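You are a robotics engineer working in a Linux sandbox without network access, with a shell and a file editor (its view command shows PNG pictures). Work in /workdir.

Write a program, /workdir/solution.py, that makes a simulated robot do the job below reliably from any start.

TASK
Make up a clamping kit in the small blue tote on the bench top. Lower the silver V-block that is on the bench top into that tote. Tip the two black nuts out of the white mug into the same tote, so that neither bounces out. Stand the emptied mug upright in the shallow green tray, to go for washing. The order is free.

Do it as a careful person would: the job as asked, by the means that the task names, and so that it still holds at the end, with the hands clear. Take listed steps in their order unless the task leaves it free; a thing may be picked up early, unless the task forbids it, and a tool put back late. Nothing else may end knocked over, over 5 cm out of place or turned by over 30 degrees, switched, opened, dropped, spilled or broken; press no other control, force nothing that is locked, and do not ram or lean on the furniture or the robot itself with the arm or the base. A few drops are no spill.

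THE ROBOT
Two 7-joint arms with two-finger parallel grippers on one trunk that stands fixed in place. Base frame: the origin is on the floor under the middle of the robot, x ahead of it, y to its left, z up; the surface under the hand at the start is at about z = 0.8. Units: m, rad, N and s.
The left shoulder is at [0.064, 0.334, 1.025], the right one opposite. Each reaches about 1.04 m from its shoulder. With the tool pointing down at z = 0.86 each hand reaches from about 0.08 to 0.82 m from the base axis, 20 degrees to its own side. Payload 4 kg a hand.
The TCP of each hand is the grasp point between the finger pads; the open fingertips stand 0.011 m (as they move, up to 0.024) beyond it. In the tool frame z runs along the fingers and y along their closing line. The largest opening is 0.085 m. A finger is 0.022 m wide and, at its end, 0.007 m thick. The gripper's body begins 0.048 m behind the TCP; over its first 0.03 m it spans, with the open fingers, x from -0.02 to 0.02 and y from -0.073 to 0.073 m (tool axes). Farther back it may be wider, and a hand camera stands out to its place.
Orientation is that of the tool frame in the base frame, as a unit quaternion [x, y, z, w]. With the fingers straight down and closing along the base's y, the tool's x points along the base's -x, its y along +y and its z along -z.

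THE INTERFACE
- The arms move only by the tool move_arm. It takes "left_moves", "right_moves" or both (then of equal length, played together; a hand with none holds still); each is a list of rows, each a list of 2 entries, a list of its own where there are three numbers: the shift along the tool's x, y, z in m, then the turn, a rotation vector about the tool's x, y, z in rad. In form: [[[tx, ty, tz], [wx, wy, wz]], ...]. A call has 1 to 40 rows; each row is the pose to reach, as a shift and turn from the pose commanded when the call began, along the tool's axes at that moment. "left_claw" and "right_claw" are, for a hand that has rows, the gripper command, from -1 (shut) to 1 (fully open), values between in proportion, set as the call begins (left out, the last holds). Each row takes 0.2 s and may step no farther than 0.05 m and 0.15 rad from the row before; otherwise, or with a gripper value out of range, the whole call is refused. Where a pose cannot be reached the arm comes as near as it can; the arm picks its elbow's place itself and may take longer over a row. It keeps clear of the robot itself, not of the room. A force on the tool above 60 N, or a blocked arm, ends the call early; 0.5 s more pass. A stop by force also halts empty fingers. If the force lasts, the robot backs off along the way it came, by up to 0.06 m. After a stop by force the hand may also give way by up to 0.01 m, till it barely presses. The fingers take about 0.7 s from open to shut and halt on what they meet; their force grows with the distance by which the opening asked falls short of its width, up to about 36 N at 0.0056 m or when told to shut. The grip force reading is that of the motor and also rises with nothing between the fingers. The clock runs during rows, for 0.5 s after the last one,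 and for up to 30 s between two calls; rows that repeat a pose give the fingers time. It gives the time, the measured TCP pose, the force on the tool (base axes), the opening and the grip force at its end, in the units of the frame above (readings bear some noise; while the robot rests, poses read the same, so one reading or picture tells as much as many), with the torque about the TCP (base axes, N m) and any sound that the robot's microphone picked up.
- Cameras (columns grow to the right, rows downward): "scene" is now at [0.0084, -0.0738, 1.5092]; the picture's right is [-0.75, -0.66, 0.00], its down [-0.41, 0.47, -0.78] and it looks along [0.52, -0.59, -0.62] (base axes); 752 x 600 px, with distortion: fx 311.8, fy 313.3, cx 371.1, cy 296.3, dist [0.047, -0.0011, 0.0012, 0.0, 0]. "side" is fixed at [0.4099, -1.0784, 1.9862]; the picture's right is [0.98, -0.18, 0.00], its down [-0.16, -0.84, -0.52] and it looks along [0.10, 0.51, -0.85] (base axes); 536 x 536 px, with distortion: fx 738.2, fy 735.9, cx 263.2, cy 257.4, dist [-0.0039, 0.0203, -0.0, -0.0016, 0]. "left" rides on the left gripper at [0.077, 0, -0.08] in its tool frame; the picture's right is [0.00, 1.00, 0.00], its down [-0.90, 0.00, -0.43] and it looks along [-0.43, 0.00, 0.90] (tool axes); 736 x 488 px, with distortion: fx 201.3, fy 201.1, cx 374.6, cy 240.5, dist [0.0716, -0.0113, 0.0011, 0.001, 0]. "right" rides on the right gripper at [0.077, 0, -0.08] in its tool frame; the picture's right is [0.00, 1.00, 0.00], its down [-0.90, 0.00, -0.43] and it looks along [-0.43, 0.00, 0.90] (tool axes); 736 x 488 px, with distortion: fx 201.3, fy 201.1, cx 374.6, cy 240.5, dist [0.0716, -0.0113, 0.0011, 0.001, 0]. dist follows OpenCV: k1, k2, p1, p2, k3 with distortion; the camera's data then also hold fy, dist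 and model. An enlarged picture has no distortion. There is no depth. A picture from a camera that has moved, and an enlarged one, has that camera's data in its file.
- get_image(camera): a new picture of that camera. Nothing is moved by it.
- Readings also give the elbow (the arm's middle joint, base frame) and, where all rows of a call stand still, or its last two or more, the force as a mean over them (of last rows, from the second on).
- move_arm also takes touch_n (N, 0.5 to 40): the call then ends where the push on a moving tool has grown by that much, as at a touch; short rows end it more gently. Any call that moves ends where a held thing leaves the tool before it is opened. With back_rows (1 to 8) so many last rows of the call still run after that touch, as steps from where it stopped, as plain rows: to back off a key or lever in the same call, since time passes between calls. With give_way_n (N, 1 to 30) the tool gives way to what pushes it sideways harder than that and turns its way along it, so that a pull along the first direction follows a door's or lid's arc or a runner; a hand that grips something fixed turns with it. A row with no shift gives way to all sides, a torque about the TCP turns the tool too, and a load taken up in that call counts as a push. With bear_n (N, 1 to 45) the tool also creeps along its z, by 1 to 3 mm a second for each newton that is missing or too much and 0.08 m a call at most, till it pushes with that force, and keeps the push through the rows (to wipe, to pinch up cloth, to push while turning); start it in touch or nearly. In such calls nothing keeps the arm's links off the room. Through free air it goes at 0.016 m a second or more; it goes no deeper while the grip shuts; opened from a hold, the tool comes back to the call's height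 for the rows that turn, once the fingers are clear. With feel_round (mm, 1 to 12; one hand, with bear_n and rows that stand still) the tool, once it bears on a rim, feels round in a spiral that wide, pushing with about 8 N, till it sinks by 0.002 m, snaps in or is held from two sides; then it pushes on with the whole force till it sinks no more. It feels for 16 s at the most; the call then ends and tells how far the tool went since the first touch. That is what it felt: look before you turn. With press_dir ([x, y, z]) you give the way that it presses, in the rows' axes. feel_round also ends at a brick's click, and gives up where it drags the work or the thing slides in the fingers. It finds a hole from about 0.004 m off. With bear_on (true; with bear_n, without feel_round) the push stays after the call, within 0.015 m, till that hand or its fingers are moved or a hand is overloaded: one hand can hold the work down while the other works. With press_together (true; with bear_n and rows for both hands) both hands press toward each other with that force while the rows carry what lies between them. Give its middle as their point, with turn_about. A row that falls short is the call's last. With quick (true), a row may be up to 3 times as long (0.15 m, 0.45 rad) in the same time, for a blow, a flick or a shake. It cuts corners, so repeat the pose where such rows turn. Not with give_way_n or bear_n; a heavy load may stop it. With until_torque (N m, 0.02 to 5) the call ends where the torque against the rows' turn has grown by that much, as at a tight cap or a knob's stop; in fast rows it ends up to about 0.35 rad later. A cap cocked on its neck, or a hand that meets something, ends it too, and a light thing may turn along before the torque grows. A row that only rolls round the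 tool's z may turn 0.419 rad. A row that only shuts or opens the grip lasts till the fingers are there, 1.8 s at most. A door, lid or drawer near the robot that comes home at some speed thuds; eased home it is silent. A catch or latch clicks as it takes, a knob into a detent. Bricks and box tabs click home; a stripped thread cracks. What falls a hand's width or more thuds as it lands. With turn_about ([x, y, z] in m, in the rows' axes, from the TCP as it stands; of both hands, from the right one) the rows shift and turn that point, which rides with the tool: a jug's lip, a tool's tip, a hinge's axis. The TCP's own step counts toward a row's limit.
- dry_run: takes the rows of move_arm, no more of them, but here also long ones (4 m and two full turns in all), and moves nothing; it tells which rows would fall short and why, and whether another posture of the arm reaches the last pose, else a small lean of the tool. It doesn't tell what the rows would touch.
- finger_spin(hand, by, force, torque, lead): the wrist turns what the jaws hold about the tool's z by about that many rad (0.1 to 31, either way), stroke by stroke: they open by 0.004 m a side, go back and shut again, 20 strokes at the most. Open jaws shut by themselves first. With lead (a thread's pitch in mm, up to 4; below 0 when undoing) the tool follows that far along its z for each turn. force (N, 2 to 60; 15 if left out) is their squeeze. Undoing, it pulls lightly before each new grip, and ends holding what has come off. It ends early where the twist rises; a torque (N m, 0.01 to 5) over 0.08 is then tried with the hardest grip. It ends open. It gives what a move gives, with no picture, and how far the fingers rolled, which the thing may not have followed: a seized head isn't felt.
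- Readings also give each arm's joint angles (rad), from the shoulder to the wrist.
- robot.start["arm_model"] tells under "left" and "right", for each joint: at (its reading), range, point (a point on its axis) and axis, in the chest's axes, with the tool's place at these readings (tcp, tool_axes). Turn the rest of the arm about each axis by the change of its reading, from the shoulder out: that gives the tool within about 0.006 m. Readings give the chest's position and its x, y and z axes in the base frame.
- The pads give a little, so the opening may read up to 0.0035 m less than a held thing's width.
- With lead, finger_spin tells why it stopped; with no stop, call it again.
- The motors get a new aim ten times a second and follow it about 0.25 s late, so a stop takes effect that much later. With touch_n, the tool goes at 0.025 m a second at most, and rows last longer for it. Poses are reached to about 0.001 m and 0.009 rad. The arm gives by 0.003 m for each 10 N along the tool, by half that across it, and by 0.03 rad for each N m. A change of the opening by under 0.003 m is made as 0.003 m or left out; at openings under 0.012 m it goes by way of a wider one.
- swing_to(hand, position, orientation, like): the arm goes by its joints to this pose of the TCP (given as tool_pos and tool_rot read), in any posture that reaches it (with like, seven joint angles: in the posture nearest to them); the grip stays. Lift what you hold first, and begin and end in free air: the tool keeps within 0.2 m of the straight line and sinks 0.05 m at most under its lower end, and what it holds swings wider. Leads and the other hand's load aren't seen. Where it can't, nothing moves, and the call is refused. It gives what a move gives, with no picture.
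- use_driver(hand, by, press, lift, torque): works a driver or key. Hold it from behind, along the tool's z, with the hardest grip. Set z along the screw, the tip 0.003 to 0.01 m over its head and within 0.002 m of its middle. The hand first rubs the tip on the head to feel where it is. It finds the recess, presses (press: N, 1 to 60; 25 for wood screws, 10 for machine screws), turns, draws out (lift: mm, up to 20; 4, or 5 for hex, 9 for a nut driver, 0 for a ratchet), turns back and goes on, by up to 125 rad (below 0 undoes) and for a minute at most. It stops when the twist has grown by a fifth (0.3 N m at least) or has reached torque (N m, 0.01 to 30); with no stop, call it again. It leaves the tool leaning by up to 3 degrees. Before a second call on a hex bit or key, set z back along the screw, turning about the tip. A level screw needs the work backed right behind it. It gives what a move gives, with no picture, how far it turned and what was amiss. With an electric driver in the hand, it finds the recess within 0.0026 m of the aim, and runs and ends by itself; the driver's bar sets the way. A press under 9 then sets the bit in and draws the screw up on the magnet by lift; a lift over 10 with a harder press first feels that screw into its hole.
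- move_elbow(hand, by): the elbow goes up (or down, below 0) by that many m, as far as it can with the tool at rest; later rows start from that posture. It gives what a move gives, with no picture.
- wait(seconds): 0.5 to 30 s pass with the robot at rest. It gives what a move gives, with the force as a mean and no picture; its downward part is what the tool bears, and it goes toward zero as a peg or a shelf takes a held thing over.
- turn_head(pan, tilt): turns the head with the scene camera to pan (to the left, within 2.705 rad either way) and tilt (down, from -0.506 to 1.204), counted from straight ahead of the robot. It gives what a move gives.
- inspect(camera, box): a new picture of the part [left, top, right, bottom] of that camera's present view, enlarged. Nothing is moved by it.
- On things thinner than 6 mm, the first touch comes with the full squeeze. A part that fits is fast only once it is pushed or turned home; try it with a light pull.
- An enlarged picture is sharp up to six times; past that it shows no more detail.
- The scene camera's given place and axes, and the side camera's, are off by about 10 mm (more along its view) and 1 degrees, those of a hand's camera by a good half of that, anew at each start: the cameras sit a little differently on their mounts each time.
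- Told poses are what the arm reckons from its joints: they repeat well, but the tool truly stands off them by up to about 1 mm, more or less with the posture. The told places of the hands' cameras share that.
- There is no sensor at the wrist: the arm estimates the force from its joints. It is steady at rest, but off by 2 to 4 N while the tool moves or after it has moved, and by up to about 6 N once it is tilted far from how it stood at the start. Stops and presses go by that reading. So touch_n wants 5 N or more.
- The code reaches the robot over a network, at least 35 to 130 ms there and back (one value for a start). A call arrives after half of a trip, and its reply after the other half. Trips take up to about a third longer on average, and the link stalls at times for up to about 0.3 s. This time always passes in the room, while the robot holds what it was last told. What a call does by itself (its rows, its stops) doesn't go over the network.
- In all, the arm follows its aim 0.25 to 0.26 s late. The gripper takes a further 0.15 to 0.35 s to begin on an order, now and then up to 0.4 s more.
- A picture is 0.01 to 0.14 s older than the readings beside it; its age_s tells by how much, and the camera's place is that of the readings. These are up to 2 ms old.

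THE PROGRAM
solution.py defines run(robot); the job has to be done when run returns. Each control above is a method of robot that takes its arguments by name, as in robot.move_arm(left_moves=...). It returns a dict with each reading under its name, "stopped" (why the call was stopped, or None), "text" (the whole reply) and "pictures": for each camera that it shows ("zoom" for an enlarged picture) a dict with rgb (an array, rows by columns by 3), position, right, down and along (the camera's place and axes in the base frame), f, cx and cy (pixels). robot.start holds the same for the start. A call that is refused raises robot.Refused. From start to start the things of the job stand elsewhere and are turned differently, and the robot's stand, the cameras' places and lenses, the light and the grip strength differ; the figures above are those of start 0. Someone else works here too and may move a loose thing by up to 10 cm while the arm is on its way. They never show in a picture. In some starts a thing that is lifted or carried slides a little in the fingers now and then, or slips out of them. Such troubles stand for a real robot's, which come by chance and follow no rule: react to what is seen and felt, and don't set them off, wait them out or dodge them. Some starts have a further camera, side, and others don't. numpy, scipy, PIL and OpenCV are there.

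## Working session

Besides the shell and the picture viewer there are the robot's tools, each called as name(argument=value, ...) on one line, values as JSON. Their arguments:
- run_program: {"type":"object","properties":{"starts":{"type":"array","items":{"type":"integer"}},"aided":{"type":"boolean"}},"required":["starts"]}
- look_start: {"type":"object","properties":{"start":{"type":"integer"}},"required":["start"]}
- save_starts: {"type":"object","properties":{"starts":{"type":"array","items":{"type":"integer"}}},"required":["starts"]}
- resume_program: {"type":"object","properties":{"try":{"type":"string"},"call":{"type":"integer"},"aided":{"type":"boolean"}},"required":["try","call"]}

Start 0 reads:
clock: 0.0
left_tool_pos: [0.4566, -0.0519, 1.1612]
left_tool_rot: [0.001, 1.0, 0.0, 0.0]
left_ft_force: [0.0, 0.0, 0.0]
left_ft_torque: [0.0, 0.0, 0.0]
left_width: 0.085
left_finger_force: 0.1
left_joint angles: [0.747, 0.658, -0.054, 0.546, 0.035, 1.937, 2.365]
left_elbow: [0.2518, 0.1589, 1.3578]
right_tool_pos: [0.3063, -0.4486, 1.1608]
right_tool_rot: [-0.001, 1.0, 0.0, 0.0]
right_ft_force: [0.0, 0.0, 0.0]
right_ft_torque: [0.0, 0.0, 0.0]
right_width: 0.085
right_finger_force: 0.1
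right_joint angles: [-1.026, -0.096, -0.496, 1.567, -0.045, 1.658, -2.611]
right_elbow: [0.0321, -0.296, 1.443]
chest position: [-0.0001, -0.0, 1.0248]
chest axes: [[1.0, -0.0002, 0.0], [0.0002, 1.0, 0.0], [0.0, 0.0, 1.0]]
head pan, tilt: [-0.853, 0.668]
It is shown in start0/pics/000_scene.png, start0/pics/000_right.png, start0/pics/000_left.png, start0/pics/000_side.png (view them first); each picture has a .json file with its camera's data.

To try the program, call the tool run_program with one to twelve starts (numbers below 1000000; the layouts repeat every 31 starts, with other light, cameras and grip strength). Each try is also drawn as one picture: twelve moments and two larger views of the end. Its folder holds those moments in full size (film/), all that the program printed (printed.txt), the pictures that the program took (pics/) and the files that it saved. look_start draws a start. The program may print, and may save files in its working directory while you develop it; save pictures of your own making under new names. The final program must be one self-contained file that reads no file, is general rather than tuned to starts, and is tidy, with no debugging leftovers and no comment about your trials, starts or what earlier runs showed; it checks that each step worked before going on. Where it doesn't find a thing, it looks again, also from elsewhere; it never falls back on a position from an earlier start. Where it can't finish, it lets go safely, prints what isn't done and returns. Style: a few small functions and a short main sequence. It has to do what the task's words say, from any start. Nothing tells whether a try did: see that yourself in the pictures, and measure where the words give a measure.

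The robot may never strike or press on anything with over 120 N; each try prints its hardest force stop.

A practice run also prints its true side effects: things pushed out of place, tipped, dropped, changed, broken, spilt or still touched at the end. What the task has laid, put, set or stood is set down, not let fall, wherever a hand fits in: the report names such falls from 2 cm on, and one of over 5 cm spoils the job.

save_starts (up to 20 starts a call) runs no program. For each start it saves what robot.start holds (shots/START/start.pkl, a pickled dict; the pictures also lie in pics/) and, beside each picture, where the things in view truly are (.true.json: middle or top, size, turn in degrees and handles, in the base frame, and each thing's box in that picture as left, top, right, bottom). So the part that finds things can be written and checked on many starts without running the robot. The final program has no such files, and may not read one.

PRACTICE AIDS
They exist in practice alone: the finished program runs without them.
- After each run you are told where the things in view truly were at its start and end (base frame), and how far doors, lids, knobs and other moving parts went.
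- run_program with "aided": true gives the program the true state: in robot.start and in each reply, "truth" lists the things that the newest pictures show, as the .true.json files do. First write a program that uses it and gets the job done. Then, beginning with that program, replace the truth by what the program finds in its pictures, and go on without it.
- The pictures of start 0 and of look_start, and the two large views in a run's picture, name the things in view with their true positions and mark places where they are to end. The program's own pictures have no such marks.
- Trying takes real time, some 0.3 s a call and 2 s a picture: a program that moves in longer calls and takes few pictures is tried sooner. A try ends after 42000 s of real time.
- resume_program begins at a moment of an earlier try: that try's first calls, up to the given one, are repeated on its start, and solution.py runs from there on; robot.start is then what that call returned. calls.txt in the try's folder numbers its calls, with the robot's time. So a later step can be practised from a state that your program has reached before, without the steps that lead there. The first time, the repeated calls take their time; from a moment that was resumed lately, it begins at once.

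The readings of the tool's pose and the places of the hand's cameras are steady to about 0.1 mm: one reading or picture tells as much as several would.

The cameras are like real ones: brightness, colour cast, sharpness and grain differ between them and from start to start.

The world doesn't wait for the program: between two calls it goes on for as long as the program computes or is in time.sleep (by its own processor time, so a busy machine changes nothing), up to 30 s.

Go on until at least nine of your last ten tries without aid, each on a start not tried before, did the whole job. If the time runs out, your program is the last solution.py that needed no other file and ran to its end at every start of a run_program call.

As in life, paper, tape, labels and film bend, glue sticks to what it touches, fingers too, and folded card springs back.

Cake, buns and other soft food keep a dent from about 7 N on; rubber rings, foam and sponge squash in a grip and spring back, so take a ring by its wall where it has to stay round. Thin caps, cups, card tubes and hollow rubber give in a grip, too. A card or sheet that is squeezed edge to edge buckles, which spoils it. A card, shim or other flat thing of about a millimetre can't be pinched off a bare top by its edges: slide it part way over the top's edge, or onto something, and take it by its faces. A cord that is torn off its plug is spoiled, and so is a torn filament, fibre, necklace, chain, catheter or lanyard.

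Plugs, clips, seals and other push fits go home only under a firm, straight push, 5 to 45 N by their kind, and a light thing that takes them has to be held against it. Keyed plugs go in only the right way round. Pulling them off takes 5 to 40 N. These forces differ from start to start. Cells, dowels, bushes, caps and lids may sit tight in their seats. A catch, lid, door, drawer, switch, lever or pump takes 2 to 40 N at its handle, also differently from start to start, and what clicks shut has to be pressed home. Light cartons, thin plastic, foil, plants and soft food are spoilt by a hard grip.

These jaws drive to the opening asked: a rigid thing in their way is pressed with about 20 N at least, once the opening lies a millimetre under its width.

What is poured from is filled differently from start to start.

```bash
cd /workdir; ls -laR . | head -50; cat start0/pics/*.json; python3 -c "import cv2, scipy, numpy, sys; print(cv2.__version__, scipy.__version__, numpy.__version__, sys.version)"; nproc; free -g
```

```text
.:
total 16
drwxr-xr-x  4 agent agent 4096 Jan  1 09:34 .
drwxr-xr-x 22 root  root  4096 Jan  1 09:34 ..
drwxr-xr-x  2 agent agent 4096 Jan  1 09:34 pics
drwxr-xr-x  3 agent agent 4096 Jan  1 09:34 start0

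./pics:
total 8
drwxr-xr-x 2 agent agent 4096 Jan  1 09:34 .
drwxr-xr-x 4 agent agent 4096 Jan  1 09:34 ..

./start0:
total 12
drwxr-xr-x 3 agent agent 4096 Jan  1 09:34 .
drwxr-xr-x 4 agent agent 4096 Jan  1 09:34 ..
drwxr-xr-x 2 agent agent 4096 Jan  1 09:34 pics

./start0/pics:
total 1932
drwxr-xr-x 2 agent agent   4096 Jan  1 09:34 .
drwxr-xr-x 3 agent agent   4096 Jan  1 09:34 ..
-rw-r--r-- 1 agent agent    274 Jan  1  1970 000_left.json
-rw-r--r-- 1 agent agent 421304 Jan  1  1970 000_left.png
-rw-r--r-- 1 agent agent    273 Jan  1  1970 000_right.json
-rw-r--r-- 1 agent agent 435471 Jan  1  1970 000_right.png
-rw-r--r-- 1 agent agent    272 Jan  1  1970 000_scene.json
-rw-r--r-- 1 agent agent 665275 Jan  1  1970 000_scene.png
-rw-r--r-- 1 agent agent    275 Jan  1  1970 000_side.json
-rw-r--r-- 1 agent agent 424300 Jan  1  1970 000_side.png
{"position": [0.3788, -0.052, 1.2412], "right": [0.0002, 1.0, -0.0003], "down": [0.9016, -0.0001, 0.4326], "along": [0.4326, -0.0003, -0.9016], "f": 201.3, "cx": 374.6, "cy": 240.5, "fy": 201.1, "dist": [0.0716, -0.0113, 0.0011, 0.001, 0], "model": "radial", "age_s": 0.034}{"position": [0.2291, -0.4489, 1.2402], "right": [-0.0031, 1.0, 0.0006], "down": [0.9015, 0.0025, 0.4328], "along": [0.4328, 0.0019, -0.9015], "f": 201.3, "cx": 374.6, "cy": 240.5, "fy": 201.1, "dist": [0.0716, -0.0113, 0.0011, 0.001, 0], "model": "radial", "age_s": 0.027}{"position": [0.0084, -0.0738, 1.5092], "right": [-0.7534, -0.6575, 0.0], "down": [-0.4077, 0.4672, -0.7846], "along": [0.5159, -0.5911, -0.62], "f": 311.8, "cx": 371.1, "cy": 296.3, "fy": 313.3, "dist": [0.047, -0.0011, 0.0012, 0.0, 0], "model": "radial", "age_s": 0.041}{"position": [0.4099, -1.0784, 1.9862], "right": [0.983, -0.1838, 0.0], "down": [-0.1566, -0.8376, -0.5234], "along": [0.0962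, 0.5145, -0.8521], "f": 738.2, "cx": 263.2, "cy": 257.4, "fy": 735.9, "dist": [-0.0039, 0.0203, -0.0, -0.0016, 0], "model": "radial", "age_s": 0.035}4.12.0 1.16.1 2.3.5 3.13.15 (main, Aug  5 2026, 12:25:43) [GCC 15.3.0]
2
               total        used        free      shared  buff/cache   available
Mem:               3           0           3           0           0           3
Swap:              0           0           0
```

View /workdir/start0/pics/000_scene.png

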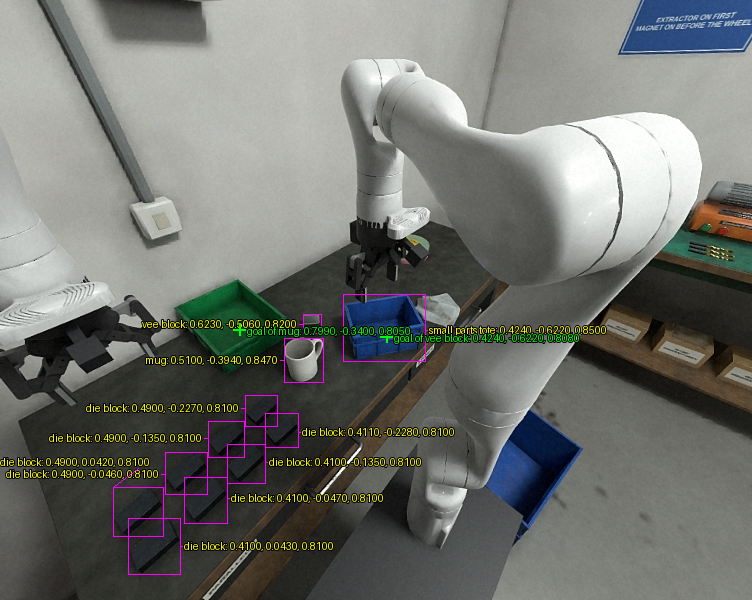

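View /workdir/start0/pics/000_right.png

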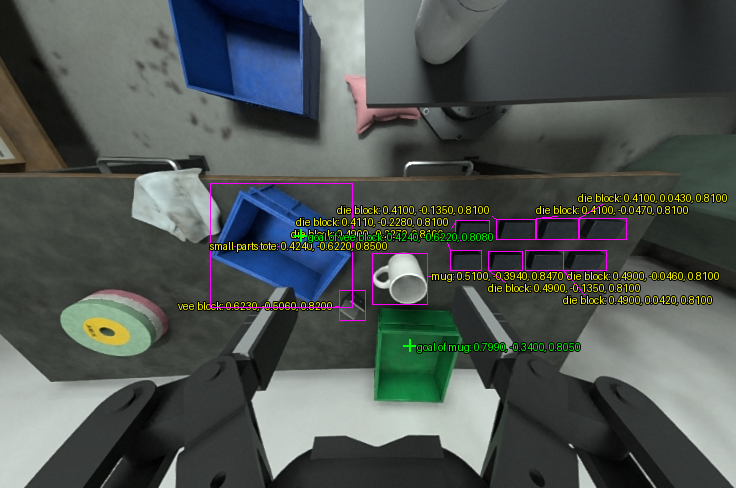

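View /workdir/start0/pics/000_left.png

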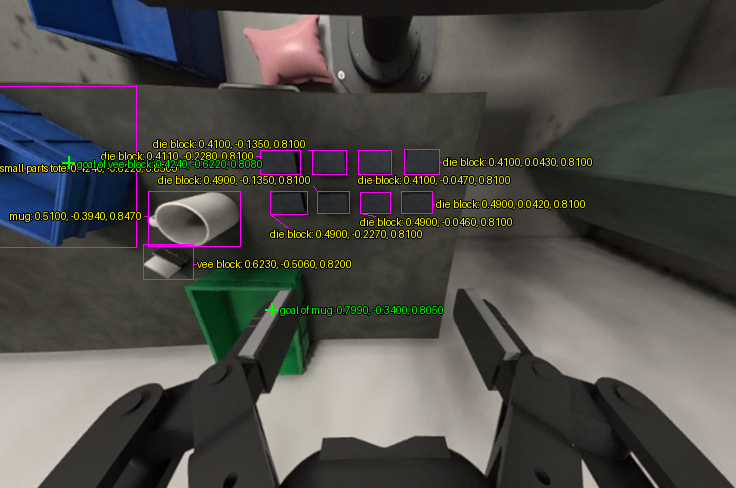

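View /workdir/start0/pics/000_side.png

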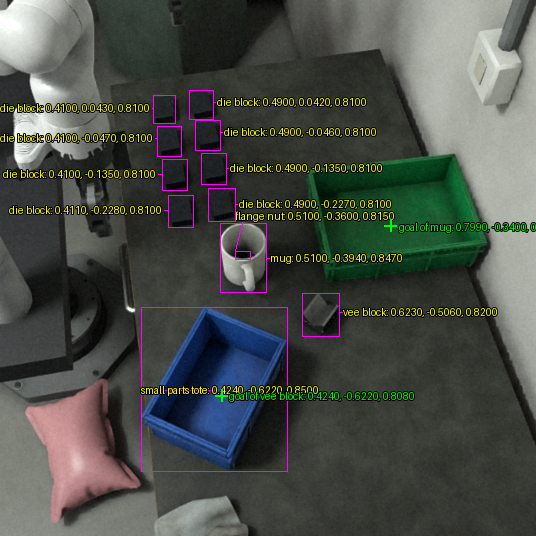

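save_starts(starts=[0,1,2,3,4,5,6,7,8,9,10,11,12,13,14,15,16,17,18,19])

```text
shots/0: start.pkl, pics/000_scene.true.json, pics/000_right.true.json, pics/000_left.true.json, pics/000_side.true.json
shots/1: start.pkl, pics/000_scene.true.json, pics/000_right.true.json, pics/000_left.true.json, pics/000_side.true.json
shots/2: start.pkl, pics/000_scene.true.json, pics/000_right.true.json, pics/000_left.true.json, pics/000_side.true.json
shots/3: start.pkl, pics/000_scene.true.json, pics/000_right.true.json, pics/000_left.true.json, pics/000_side.true.json
shots/4: start.pkl, pics/000_scene.true.json, pics/000_right.true.json, pics/000_left.true.json, pics/000_side.true.json
shots/5: start.pkl, pics/000_scene.true.json, pics/000_right.true.json, pics/000_left.true.json, pics/000_side.true.json
shots/6: start.pkl, pics/000_scene.true.json, pics/000_right.true.json, pics/000_left.true.json, pics/000_side.true.json
shots/7: start.pkl, pics/000_scene.true.json, pics/000_right.true.json, pics/000_left.true.json, pics/000_side.true.json
shots/8: start.pkl, pics/000_scene.true.json, pics/000_right.true.json, pics/000_left.true.json, pics/000_side.true.json
shots/9: start.pkl, pics/000_scene.true.json, pics/000_right.true.json, pics/000_left.true.json, pics/000_side.true.json
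shots/10: start.pkl, pics/000_scene.true.json, pics/000_right.true.json, pics/000_left.true.json, pics/000_side.true.json
shots/11: start.pkl, pics/000_scene.true.json, pics/000_right.true.json, pics/000_left.true.json, pics/000_side.true.json
shots/12: start.pkl, pics/000_scene.true.json, pics/000_right.true.json, pics/000_left.true.json, pics/000_side.true.json
shots/13: start.pkl, pics/000_scene.true.json, pics/000_right.true.json, pics/000_left.true.json, pics/000_side.true.json
shots/14: start.pkl, pics/000_scene.true.json, pics/000_right.true.json, pics/000_left.true.json, pics/000_side.true.json
shots/15: start.pkl, pics/000_scene.true.json, pics/000_right.true.json, pics/000_left.true.json, pics/000_side.true.json
shots/16: start.pkl, pics/000_scene.true.json, pics/000_right.true.json, pics/000_left.true.json, pics/000_side.true.json
shots/17: start.pkl, pics/000_scene.true.json, pics/000_right.true.json, pics/000_left.true.json, pics/000_side.true.json
shots/18: start.pkl, pics/000_scene.true.json, pics/000_right.true.json, pics/000_left.true.json, pics/000_side.true.json
shots/19: start.pkl, pics/000_scene.true.json, pics/000_right.true.json, pics/000_left.true.json, pics/000_side.true.json
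```

```bash
cd /workdir; ls shots/0 shots/0/pics; cat shots/0/pics/000_side.true.json; python3 -c "
import pickle
d=pickle.load(open('shots/0/start.pkl','rb'))
for k,v in d.items():
    if k=='pictures':
        for c,p in v.items(): print(c,{a:(b if a!='rgb' else b.shape) for a,b in p.items()})
    else: print(k,repr(v))
"
```

```text
shots/0:
pics
start.pkl

shots/0/pics:
000_left.json
000_left.png
000_left.true.json
000_right.json
000_right.png
000_right.true.json
000_scene.json
000_scene.png
000_scene.true.json
000_side.json
000_side.png
000_side.true.json
{"time_s": 0.0, "things": [{"name": "vee block", "centre": [0.623, -0.506, 0.82], "size": [0.05, 0.044, 0.04], "yaw": 45.0, "tilt": 0, "foot_top_z": [0.8, 0.84], "box": [302, 293, 339, 336]}, {"name": "small parts tote", "centre": [0.424, -0.622, 0.85], "size": [0.2, 0.14, 0.1], "yaw": 54.0, "tilt": 0, "foot_top_z": [0.8, 0.9], "box": [141, 307, 287, 471]}, {"name": "mug", "centre": [0.51, -0.394, 0.847], "size": [0.116, 0.078, 0.095], "yaw": -90.0, "tilt": 0, "foot_top_z": [0.8, 0.895], "handles": [[0.51, -0.448, 0.855]], "box": [220, 223, 266, 292]}, {"name": "flange nut", "centre": [0.51, -0.36, 0.815], "size": [0.027, 0.027, 0.016], "yaw": -90.0, "tilt": 0, "foot_top_z": [0.807, 0.823], "box": [235, 251, 250, 259]}, {"name": "finished parts tote", "top": [0.799, -0.34, 0.805], "size": [0.264, 0.184], "yaw": 177.0}, {"name": "die block", "centre": [0.49, -0.046, 0.81], "size": [0.06, 0.04, 0.02], "yaw": -88.0, "tilt": 0, "foot_top_z": [0.8, 0.82], "box": [195, 120, 220, 150]}, {"name": "die block", "centre": [0.41, -0.047, 0.81], "size": [0.06, 0.04, 0.02], "yaw": -89.0, "tilt": 0, "foot_top_z": [0.8, 0.82], "box": [157, 126, 181, 156]}, {"name": "die block", "centre": [0.49, -0.135, 0.81], "size": [0.06, 0.04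, 0.02], "yaw": -89.0, "tilt": 0, "foot_top_z": [0.8, 0.82], "box": [201, 153, 226, 184]}, {"name": "die block", "centre": [0.41, -0.135, 0.81], "size": [0.06, 0.04, 0.02], "yaw": -90.0, "tilt": 0, "foot_top_z": [0.8, 0.82], "box": [162, 159, 187, 190]}, {"name": "die block", "centre": [0.49, 0.042, 0.81], "size": [0.06, 0.04, 0.02], "yaw": -88.0, "tilt": 0, "foot_top_z": [0.8, 0.82], "box": [189, 90, 213, 119]}, {"name": "die block", "centre": [0.41, 0.043, 0.81], "size": [0.06, 0.04, 0.02], "yaw": -93.0, "tilt": 0, "foot_top_z": [0.8, 0.82], "box": [153, 95, 175, 123]}, {"name": "die block", "centre": [0.49, -0.227, 0.81], "size": [0.06, 0.04, 0.02], "yaw": -86.0, "tilt": 0, "foot_top_z": [0.8, 0.82], "box": [208, 188, 235, 221]}, {"name": "die block", "centre": [0.411, -0.228, 0.81], "size": [0.06, 0.04, 0.02], "yaw": -91.0, "tilt": 0, "foot_top_z": [0.8, 0.82], "box": [168, 195, 193, 227]}]}stopped None
text 'clock: 0.0\nleft_tool_pos: [0.4566, -0.0519, 1.1612]\nleft_tool_rot: [0.001, 1.0, 0.0, 0.0]\nleft_ft_force: [0.0, 0.0, 0.0]\nleft_ft_torque: [0.0, 0.0, 0.0]\nleft_width: 0.085\nleft_finger_force: 0.1\nleft_joint angles: [0.747, 0.658, -0.054, 0.546, 0.035, 1.937, 2.365]\nleft_elbow: [0.2518, 0.1589, 1.3578]\nright_tool_pos: [0.3063, -0.4486, 1.1608]\nright_tool_rot: [-0.001, 1.0, 0.0, 0.0]\nright_ft_force: [0.0, 0.0, 0.0]\nright_ft_torque: [0.0, 0.0, 0.0]\nright_width: 0.085\nright_finger_force: 0.1\nright_joint angles: [-1.026, -0.096, -0.496, 1.567, -0.045, 1.658, -2.611]\nright_elbow: [0.0321, -0.296, 1.443]\nchest position: [-0.0001, -0.0, 1.0248]\nchest axes: [[1.0, -0.0002, 0.0], [0.0002, 1.0, 0.0], [0.0, 0.0, 1.0]]\nhead pan, tilt: [-0.853, 0.668]'
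clock 0.0
left_tool_pos [0.4566, -0.0519, 1.1612]
left_tool_rot [0.001, 1.0, 0.0, 0.0]
left_ft_force [0.0, 0.0, 0.0]
left_ft_torque [0.0, 0.0, 0.0]
left_width 0.085
left_finger_force 0.1
left_joint angles [0.747, 0.658, -0.054, 0.546, 0.035, 1.937, 2.365]
left_elbow [0.2518, 0.1589, 1.3578]
right_tool_pos [0.3063, -0.4486, 1.1608]
right_tool_rot [-0.001, 1.0, 0.0, 0.0]
right_ft_force [0.0, 0.0, 0.0]
right_ft_torque [0.0, 0.0, 0.0]
right_width 0.085
right_finger_force 0.1
right_joint angles [-1.026, -0.096, -0.496, 1.567, -0.045, 1.658, -2.611]
right_elbow [0.0321, -0.296, 1.443]
chest position [-0.0001, -0.0, 1.0248]
chest axes [[1.0, -0.0002, 0.0], [0.0002, 1.0, 0.0], [0.0, 0.0, 1.0]]
head pan, tilt [-0.853, 0.668]
scene {'position': array([ 0.0084, -0.0738,  1.5092]), 'right': array([-0.7534, -0.6575,  0.    ]), 'down': array([-0.4077,  0.4672, -0.7846]), 'along': array([ 0.5159, -0.5911, -0.62  ]), 'f': 311.8, 'cx': 371.1, 'cy': 296.3, 'fy': 313.3, 'dist': array([ 0.047 , -0.0011,  0.0012,  0.    ,  0.    ]), 'model': 'radial', 'age_s': 0.041, 'rgb': (600, 752, 3)}
right {'position': array([ 0.2291, -0.4489,  1.2402]), 'right': array([-3.1e-03,  1.0e+00,  6.0e-04]), 'down': array([0.9015, 0.0025, 0.4328]), 'along': array([ 0.4328,  0.0019, -0.9015]), 'f': 201.3, 'cx': 374.6, 'cy': 240.5, 'fy': 201.1, 'dist': array([ 0.0716, -0.0113,  0.0011,  0.001 ,  0.    ]), 'model': 'radial', 'age_s': 0.027, 'rgb': (488, 736, 3)}
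left {'position': array([ 0.3788, -0.052 ,  1.2412]), 'right': array([ 2.e-04,  1.e+00, -3.e-04]), 'down': array([ 9.016e-01, -1.000e-04,  4.326e-01]), 'along': array([ 4.326e-01, -3.000e-04, -9.016e-01]), 'f': 201.3, 'cx': 374.6, 'cy': 240.5, 'fy': 201.1, 'dist': array([ 0.0716, -0.0113,  0.0011,  0.001 ,  0.    ]), 'model': 'radial', 'age_s': 0.034, 'rgb': (488, 736, 3)}
side {'position': array([ 0.4099, -1.0784,  1.9862]), 'right': array([ 0.983 , -0.1838,  0.    ]), 'down': array([-0.1566, -0.8376, -0.5234]), 'along': array([ 0.0962,  0.5145, -0.8521]), 'f': 738.2, 'cx': 263.2, 'cy': 257.4, 'fy': 735.9, 'dist': array([-0.0039,  0.0203, -0.    , -0.0016,  0.    ]), 'model': 'radial', 'age_s': 0.035, 'rgb': (536, 536, 3)}
arm_model {'left': {'at': [0.7477, 0.65799, -0.05341, 0.54664, 0.03456, 1.93679, 2.36492], 'range': [[-3.05433, 3.05433], [-2.19911, 2.19911], [-3.05433, 3.05433], [0.03491, 2.53073], [-3.05433, 3.05433], [-2.04204, 2.04204], [-3.05433, 3.05433]], 'point': [[0.06, 0.33, -0.1284], [0.0637, 0.3339, 0.0], [0.1623, 0.2511, 0.1665], [0.2521, 0.1592, 0.3331], [0.3863, 0.0182, 0.408], [0.4566, -0.0513, 0.446], [0.4565, -0.0516, 0.2785]], 'axis': [[0.0, 0.0, -1.0], [0.68, 0.7332, 0.0], [0.4484, -0.4159, 0.7912], [0.71, 0.7034, -0.0327], [0.6653, -0.6549, 0.3584], [0.7016, 0.7125, -0.0005], [0.0001, -0.0008, -1.0]], 'slides': [False, False, False, False, False, False, False], 'tcp': [0.4565, -0.0517, 0.1365], 'tool_axes': [[-1.0, 0.001, -0.0001], [0.001, 1.0, -0.0008], [0.0001, -0.0008, -1.0]]}, 'right': {'at': [-1.0266, -0.09529, -0.49567, 1.56765, -0.04555, 1.65736, -2.61066], 'range': [[-3.05433, 3.05433], [-2.19911, 2.19911], [-3.05433, 3.05433], [0.03491, 2.53073], [-3.05433, 3.05433], [-2.04204, 2.04204], [-3.05433, 3.05433]], 'point': [[0.06, -0.33, -0.1284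], [0.0554, -0.3328, 0.0], [0.0396, -0.3189, 0.2094], [0.0324, -0.2963, 0.4186], [0.2149, -0.3956, 0.4364], [0.3061, -0.4487, 0.4456], [0.3063, -0.4486, 0.2782]], 'axis': [[0.0, 0.0, 1.0], [0.8556, 0.5177, 0.0], [0.0493, -0.0815, -0.9955], [0.5075, 0.8605, -0.0453], [-0.8601, 0.5027, -0.087], [0.5046, 0.8634, 0.0001], [-0.0005, 0.0002, 1.0]], 'slides': [False, False, False, False, False, False, False], 'tcp': [0.3064, -0.4486, 0.1361], 'tool_axes': [[-1.0, -0.002, -0.0005], [-0.002, 1.0, -0.0002], [0.0005, -0.0002, -1.0]]}}
```

save_starts(starts=[20,21,22,23,24,25,26,27,28,29,30,31,32,33,34,35,36,37,38,39])

```text
shots/20: start.pkl, pics/000_scene.true.json, pics/000_right.true.json, pics/000_left.true.json, pics/000_side.true.json
shots/21: start.pkl, pics/000_scene.true.json, pics/000_right.true.json, pics/000_left.true.json, pics/000_side.true.json
shots/22: start.pkl, pics/000_scene.true.json, pics/000_right.true.json, pics/000_left.true.json, pics/000_side.true.json
shots/23: start.pkl, pics/000_scene.true.json, pics/000_right.true.json, pics/000_left.true.json, pics/000_side.true.json
shots/24: start.pkl, pics/000_scene.true.json, pics/000_right.true.json, pics/000_left.true.json, pics/000_side.true.json
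shots/25: start.pkl, pics/000_scene.true.json, pics/000_right.true.json, pics/000_left.true.json, pics/000_side.true.json
shots/26: start.pkl, pics/000_scene.true.json, pics/000_right.true.json, pics/000_left.true.json, pics/000_side.true.json
shots/27: start.pkl, pics/000_scene.true.json, pics/000_right.true.json, pics/000_left.true.json, pics/000_side.true.json
shots/28: start.pkl, pics/000_scene.true.json, pics/000_right.true.json, pics/000_left.true.json, pics/000_side.true.json
shots/29: start.pkl, pics/000_scene.true.json, pics/000_right.true.json, pics/000_left.true.json, pics/000_side.true.json
shots/30: start.pkl, pics/000_scene.true.json, pics/000_right.true.json, pics/000_left.true.json, pics/000_side.true.json
shots/31: start.pkl, pics/000_scene.true.json, pics/000_right.true.json, pics/000_left.true.json, pics/000_side.true.json
shots/32: start.pkl, pics/000_scene.true.json, pics/000_right.true.json, pics/000_left.true.json, pics/000_side.true.json
shots/33: start.pkl, pics/000_scene.true.json, pics/000_right.true.json, pics/000_left.true.json, pics/000_side.true.json
shots/34: start.pkl, pics/000_scene.true.json, pics/000_right.true.json, pics/000_left.true.json, pics/000_side.true.json
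shots/35: start.pkl, pics/000_scene.true.json, pics/000_right.true.json, pics/000_left.true.json, pics/000_side.true.json
shots/36: start.pkl, pics/000_scene.true.json, pics/000_right.true.json, pics/000_left.true.json, pics/000_side.true.json
shots/37: start.pkl, pics/000_scene.true.json, pics/000_right.true.json, pics/000_left.true.json, pics/000_side.true.json
shots/38: start.pkl, pics/000_scene.true.json, pics/000_right.true.json, pics/000_left.true.json, pics/000_side.true.json
shots/39: start.pkl, pics/000_scene.true.json, pics/000_right.true.json, pics/000_left.true.json, pics/000_side.true.json
```

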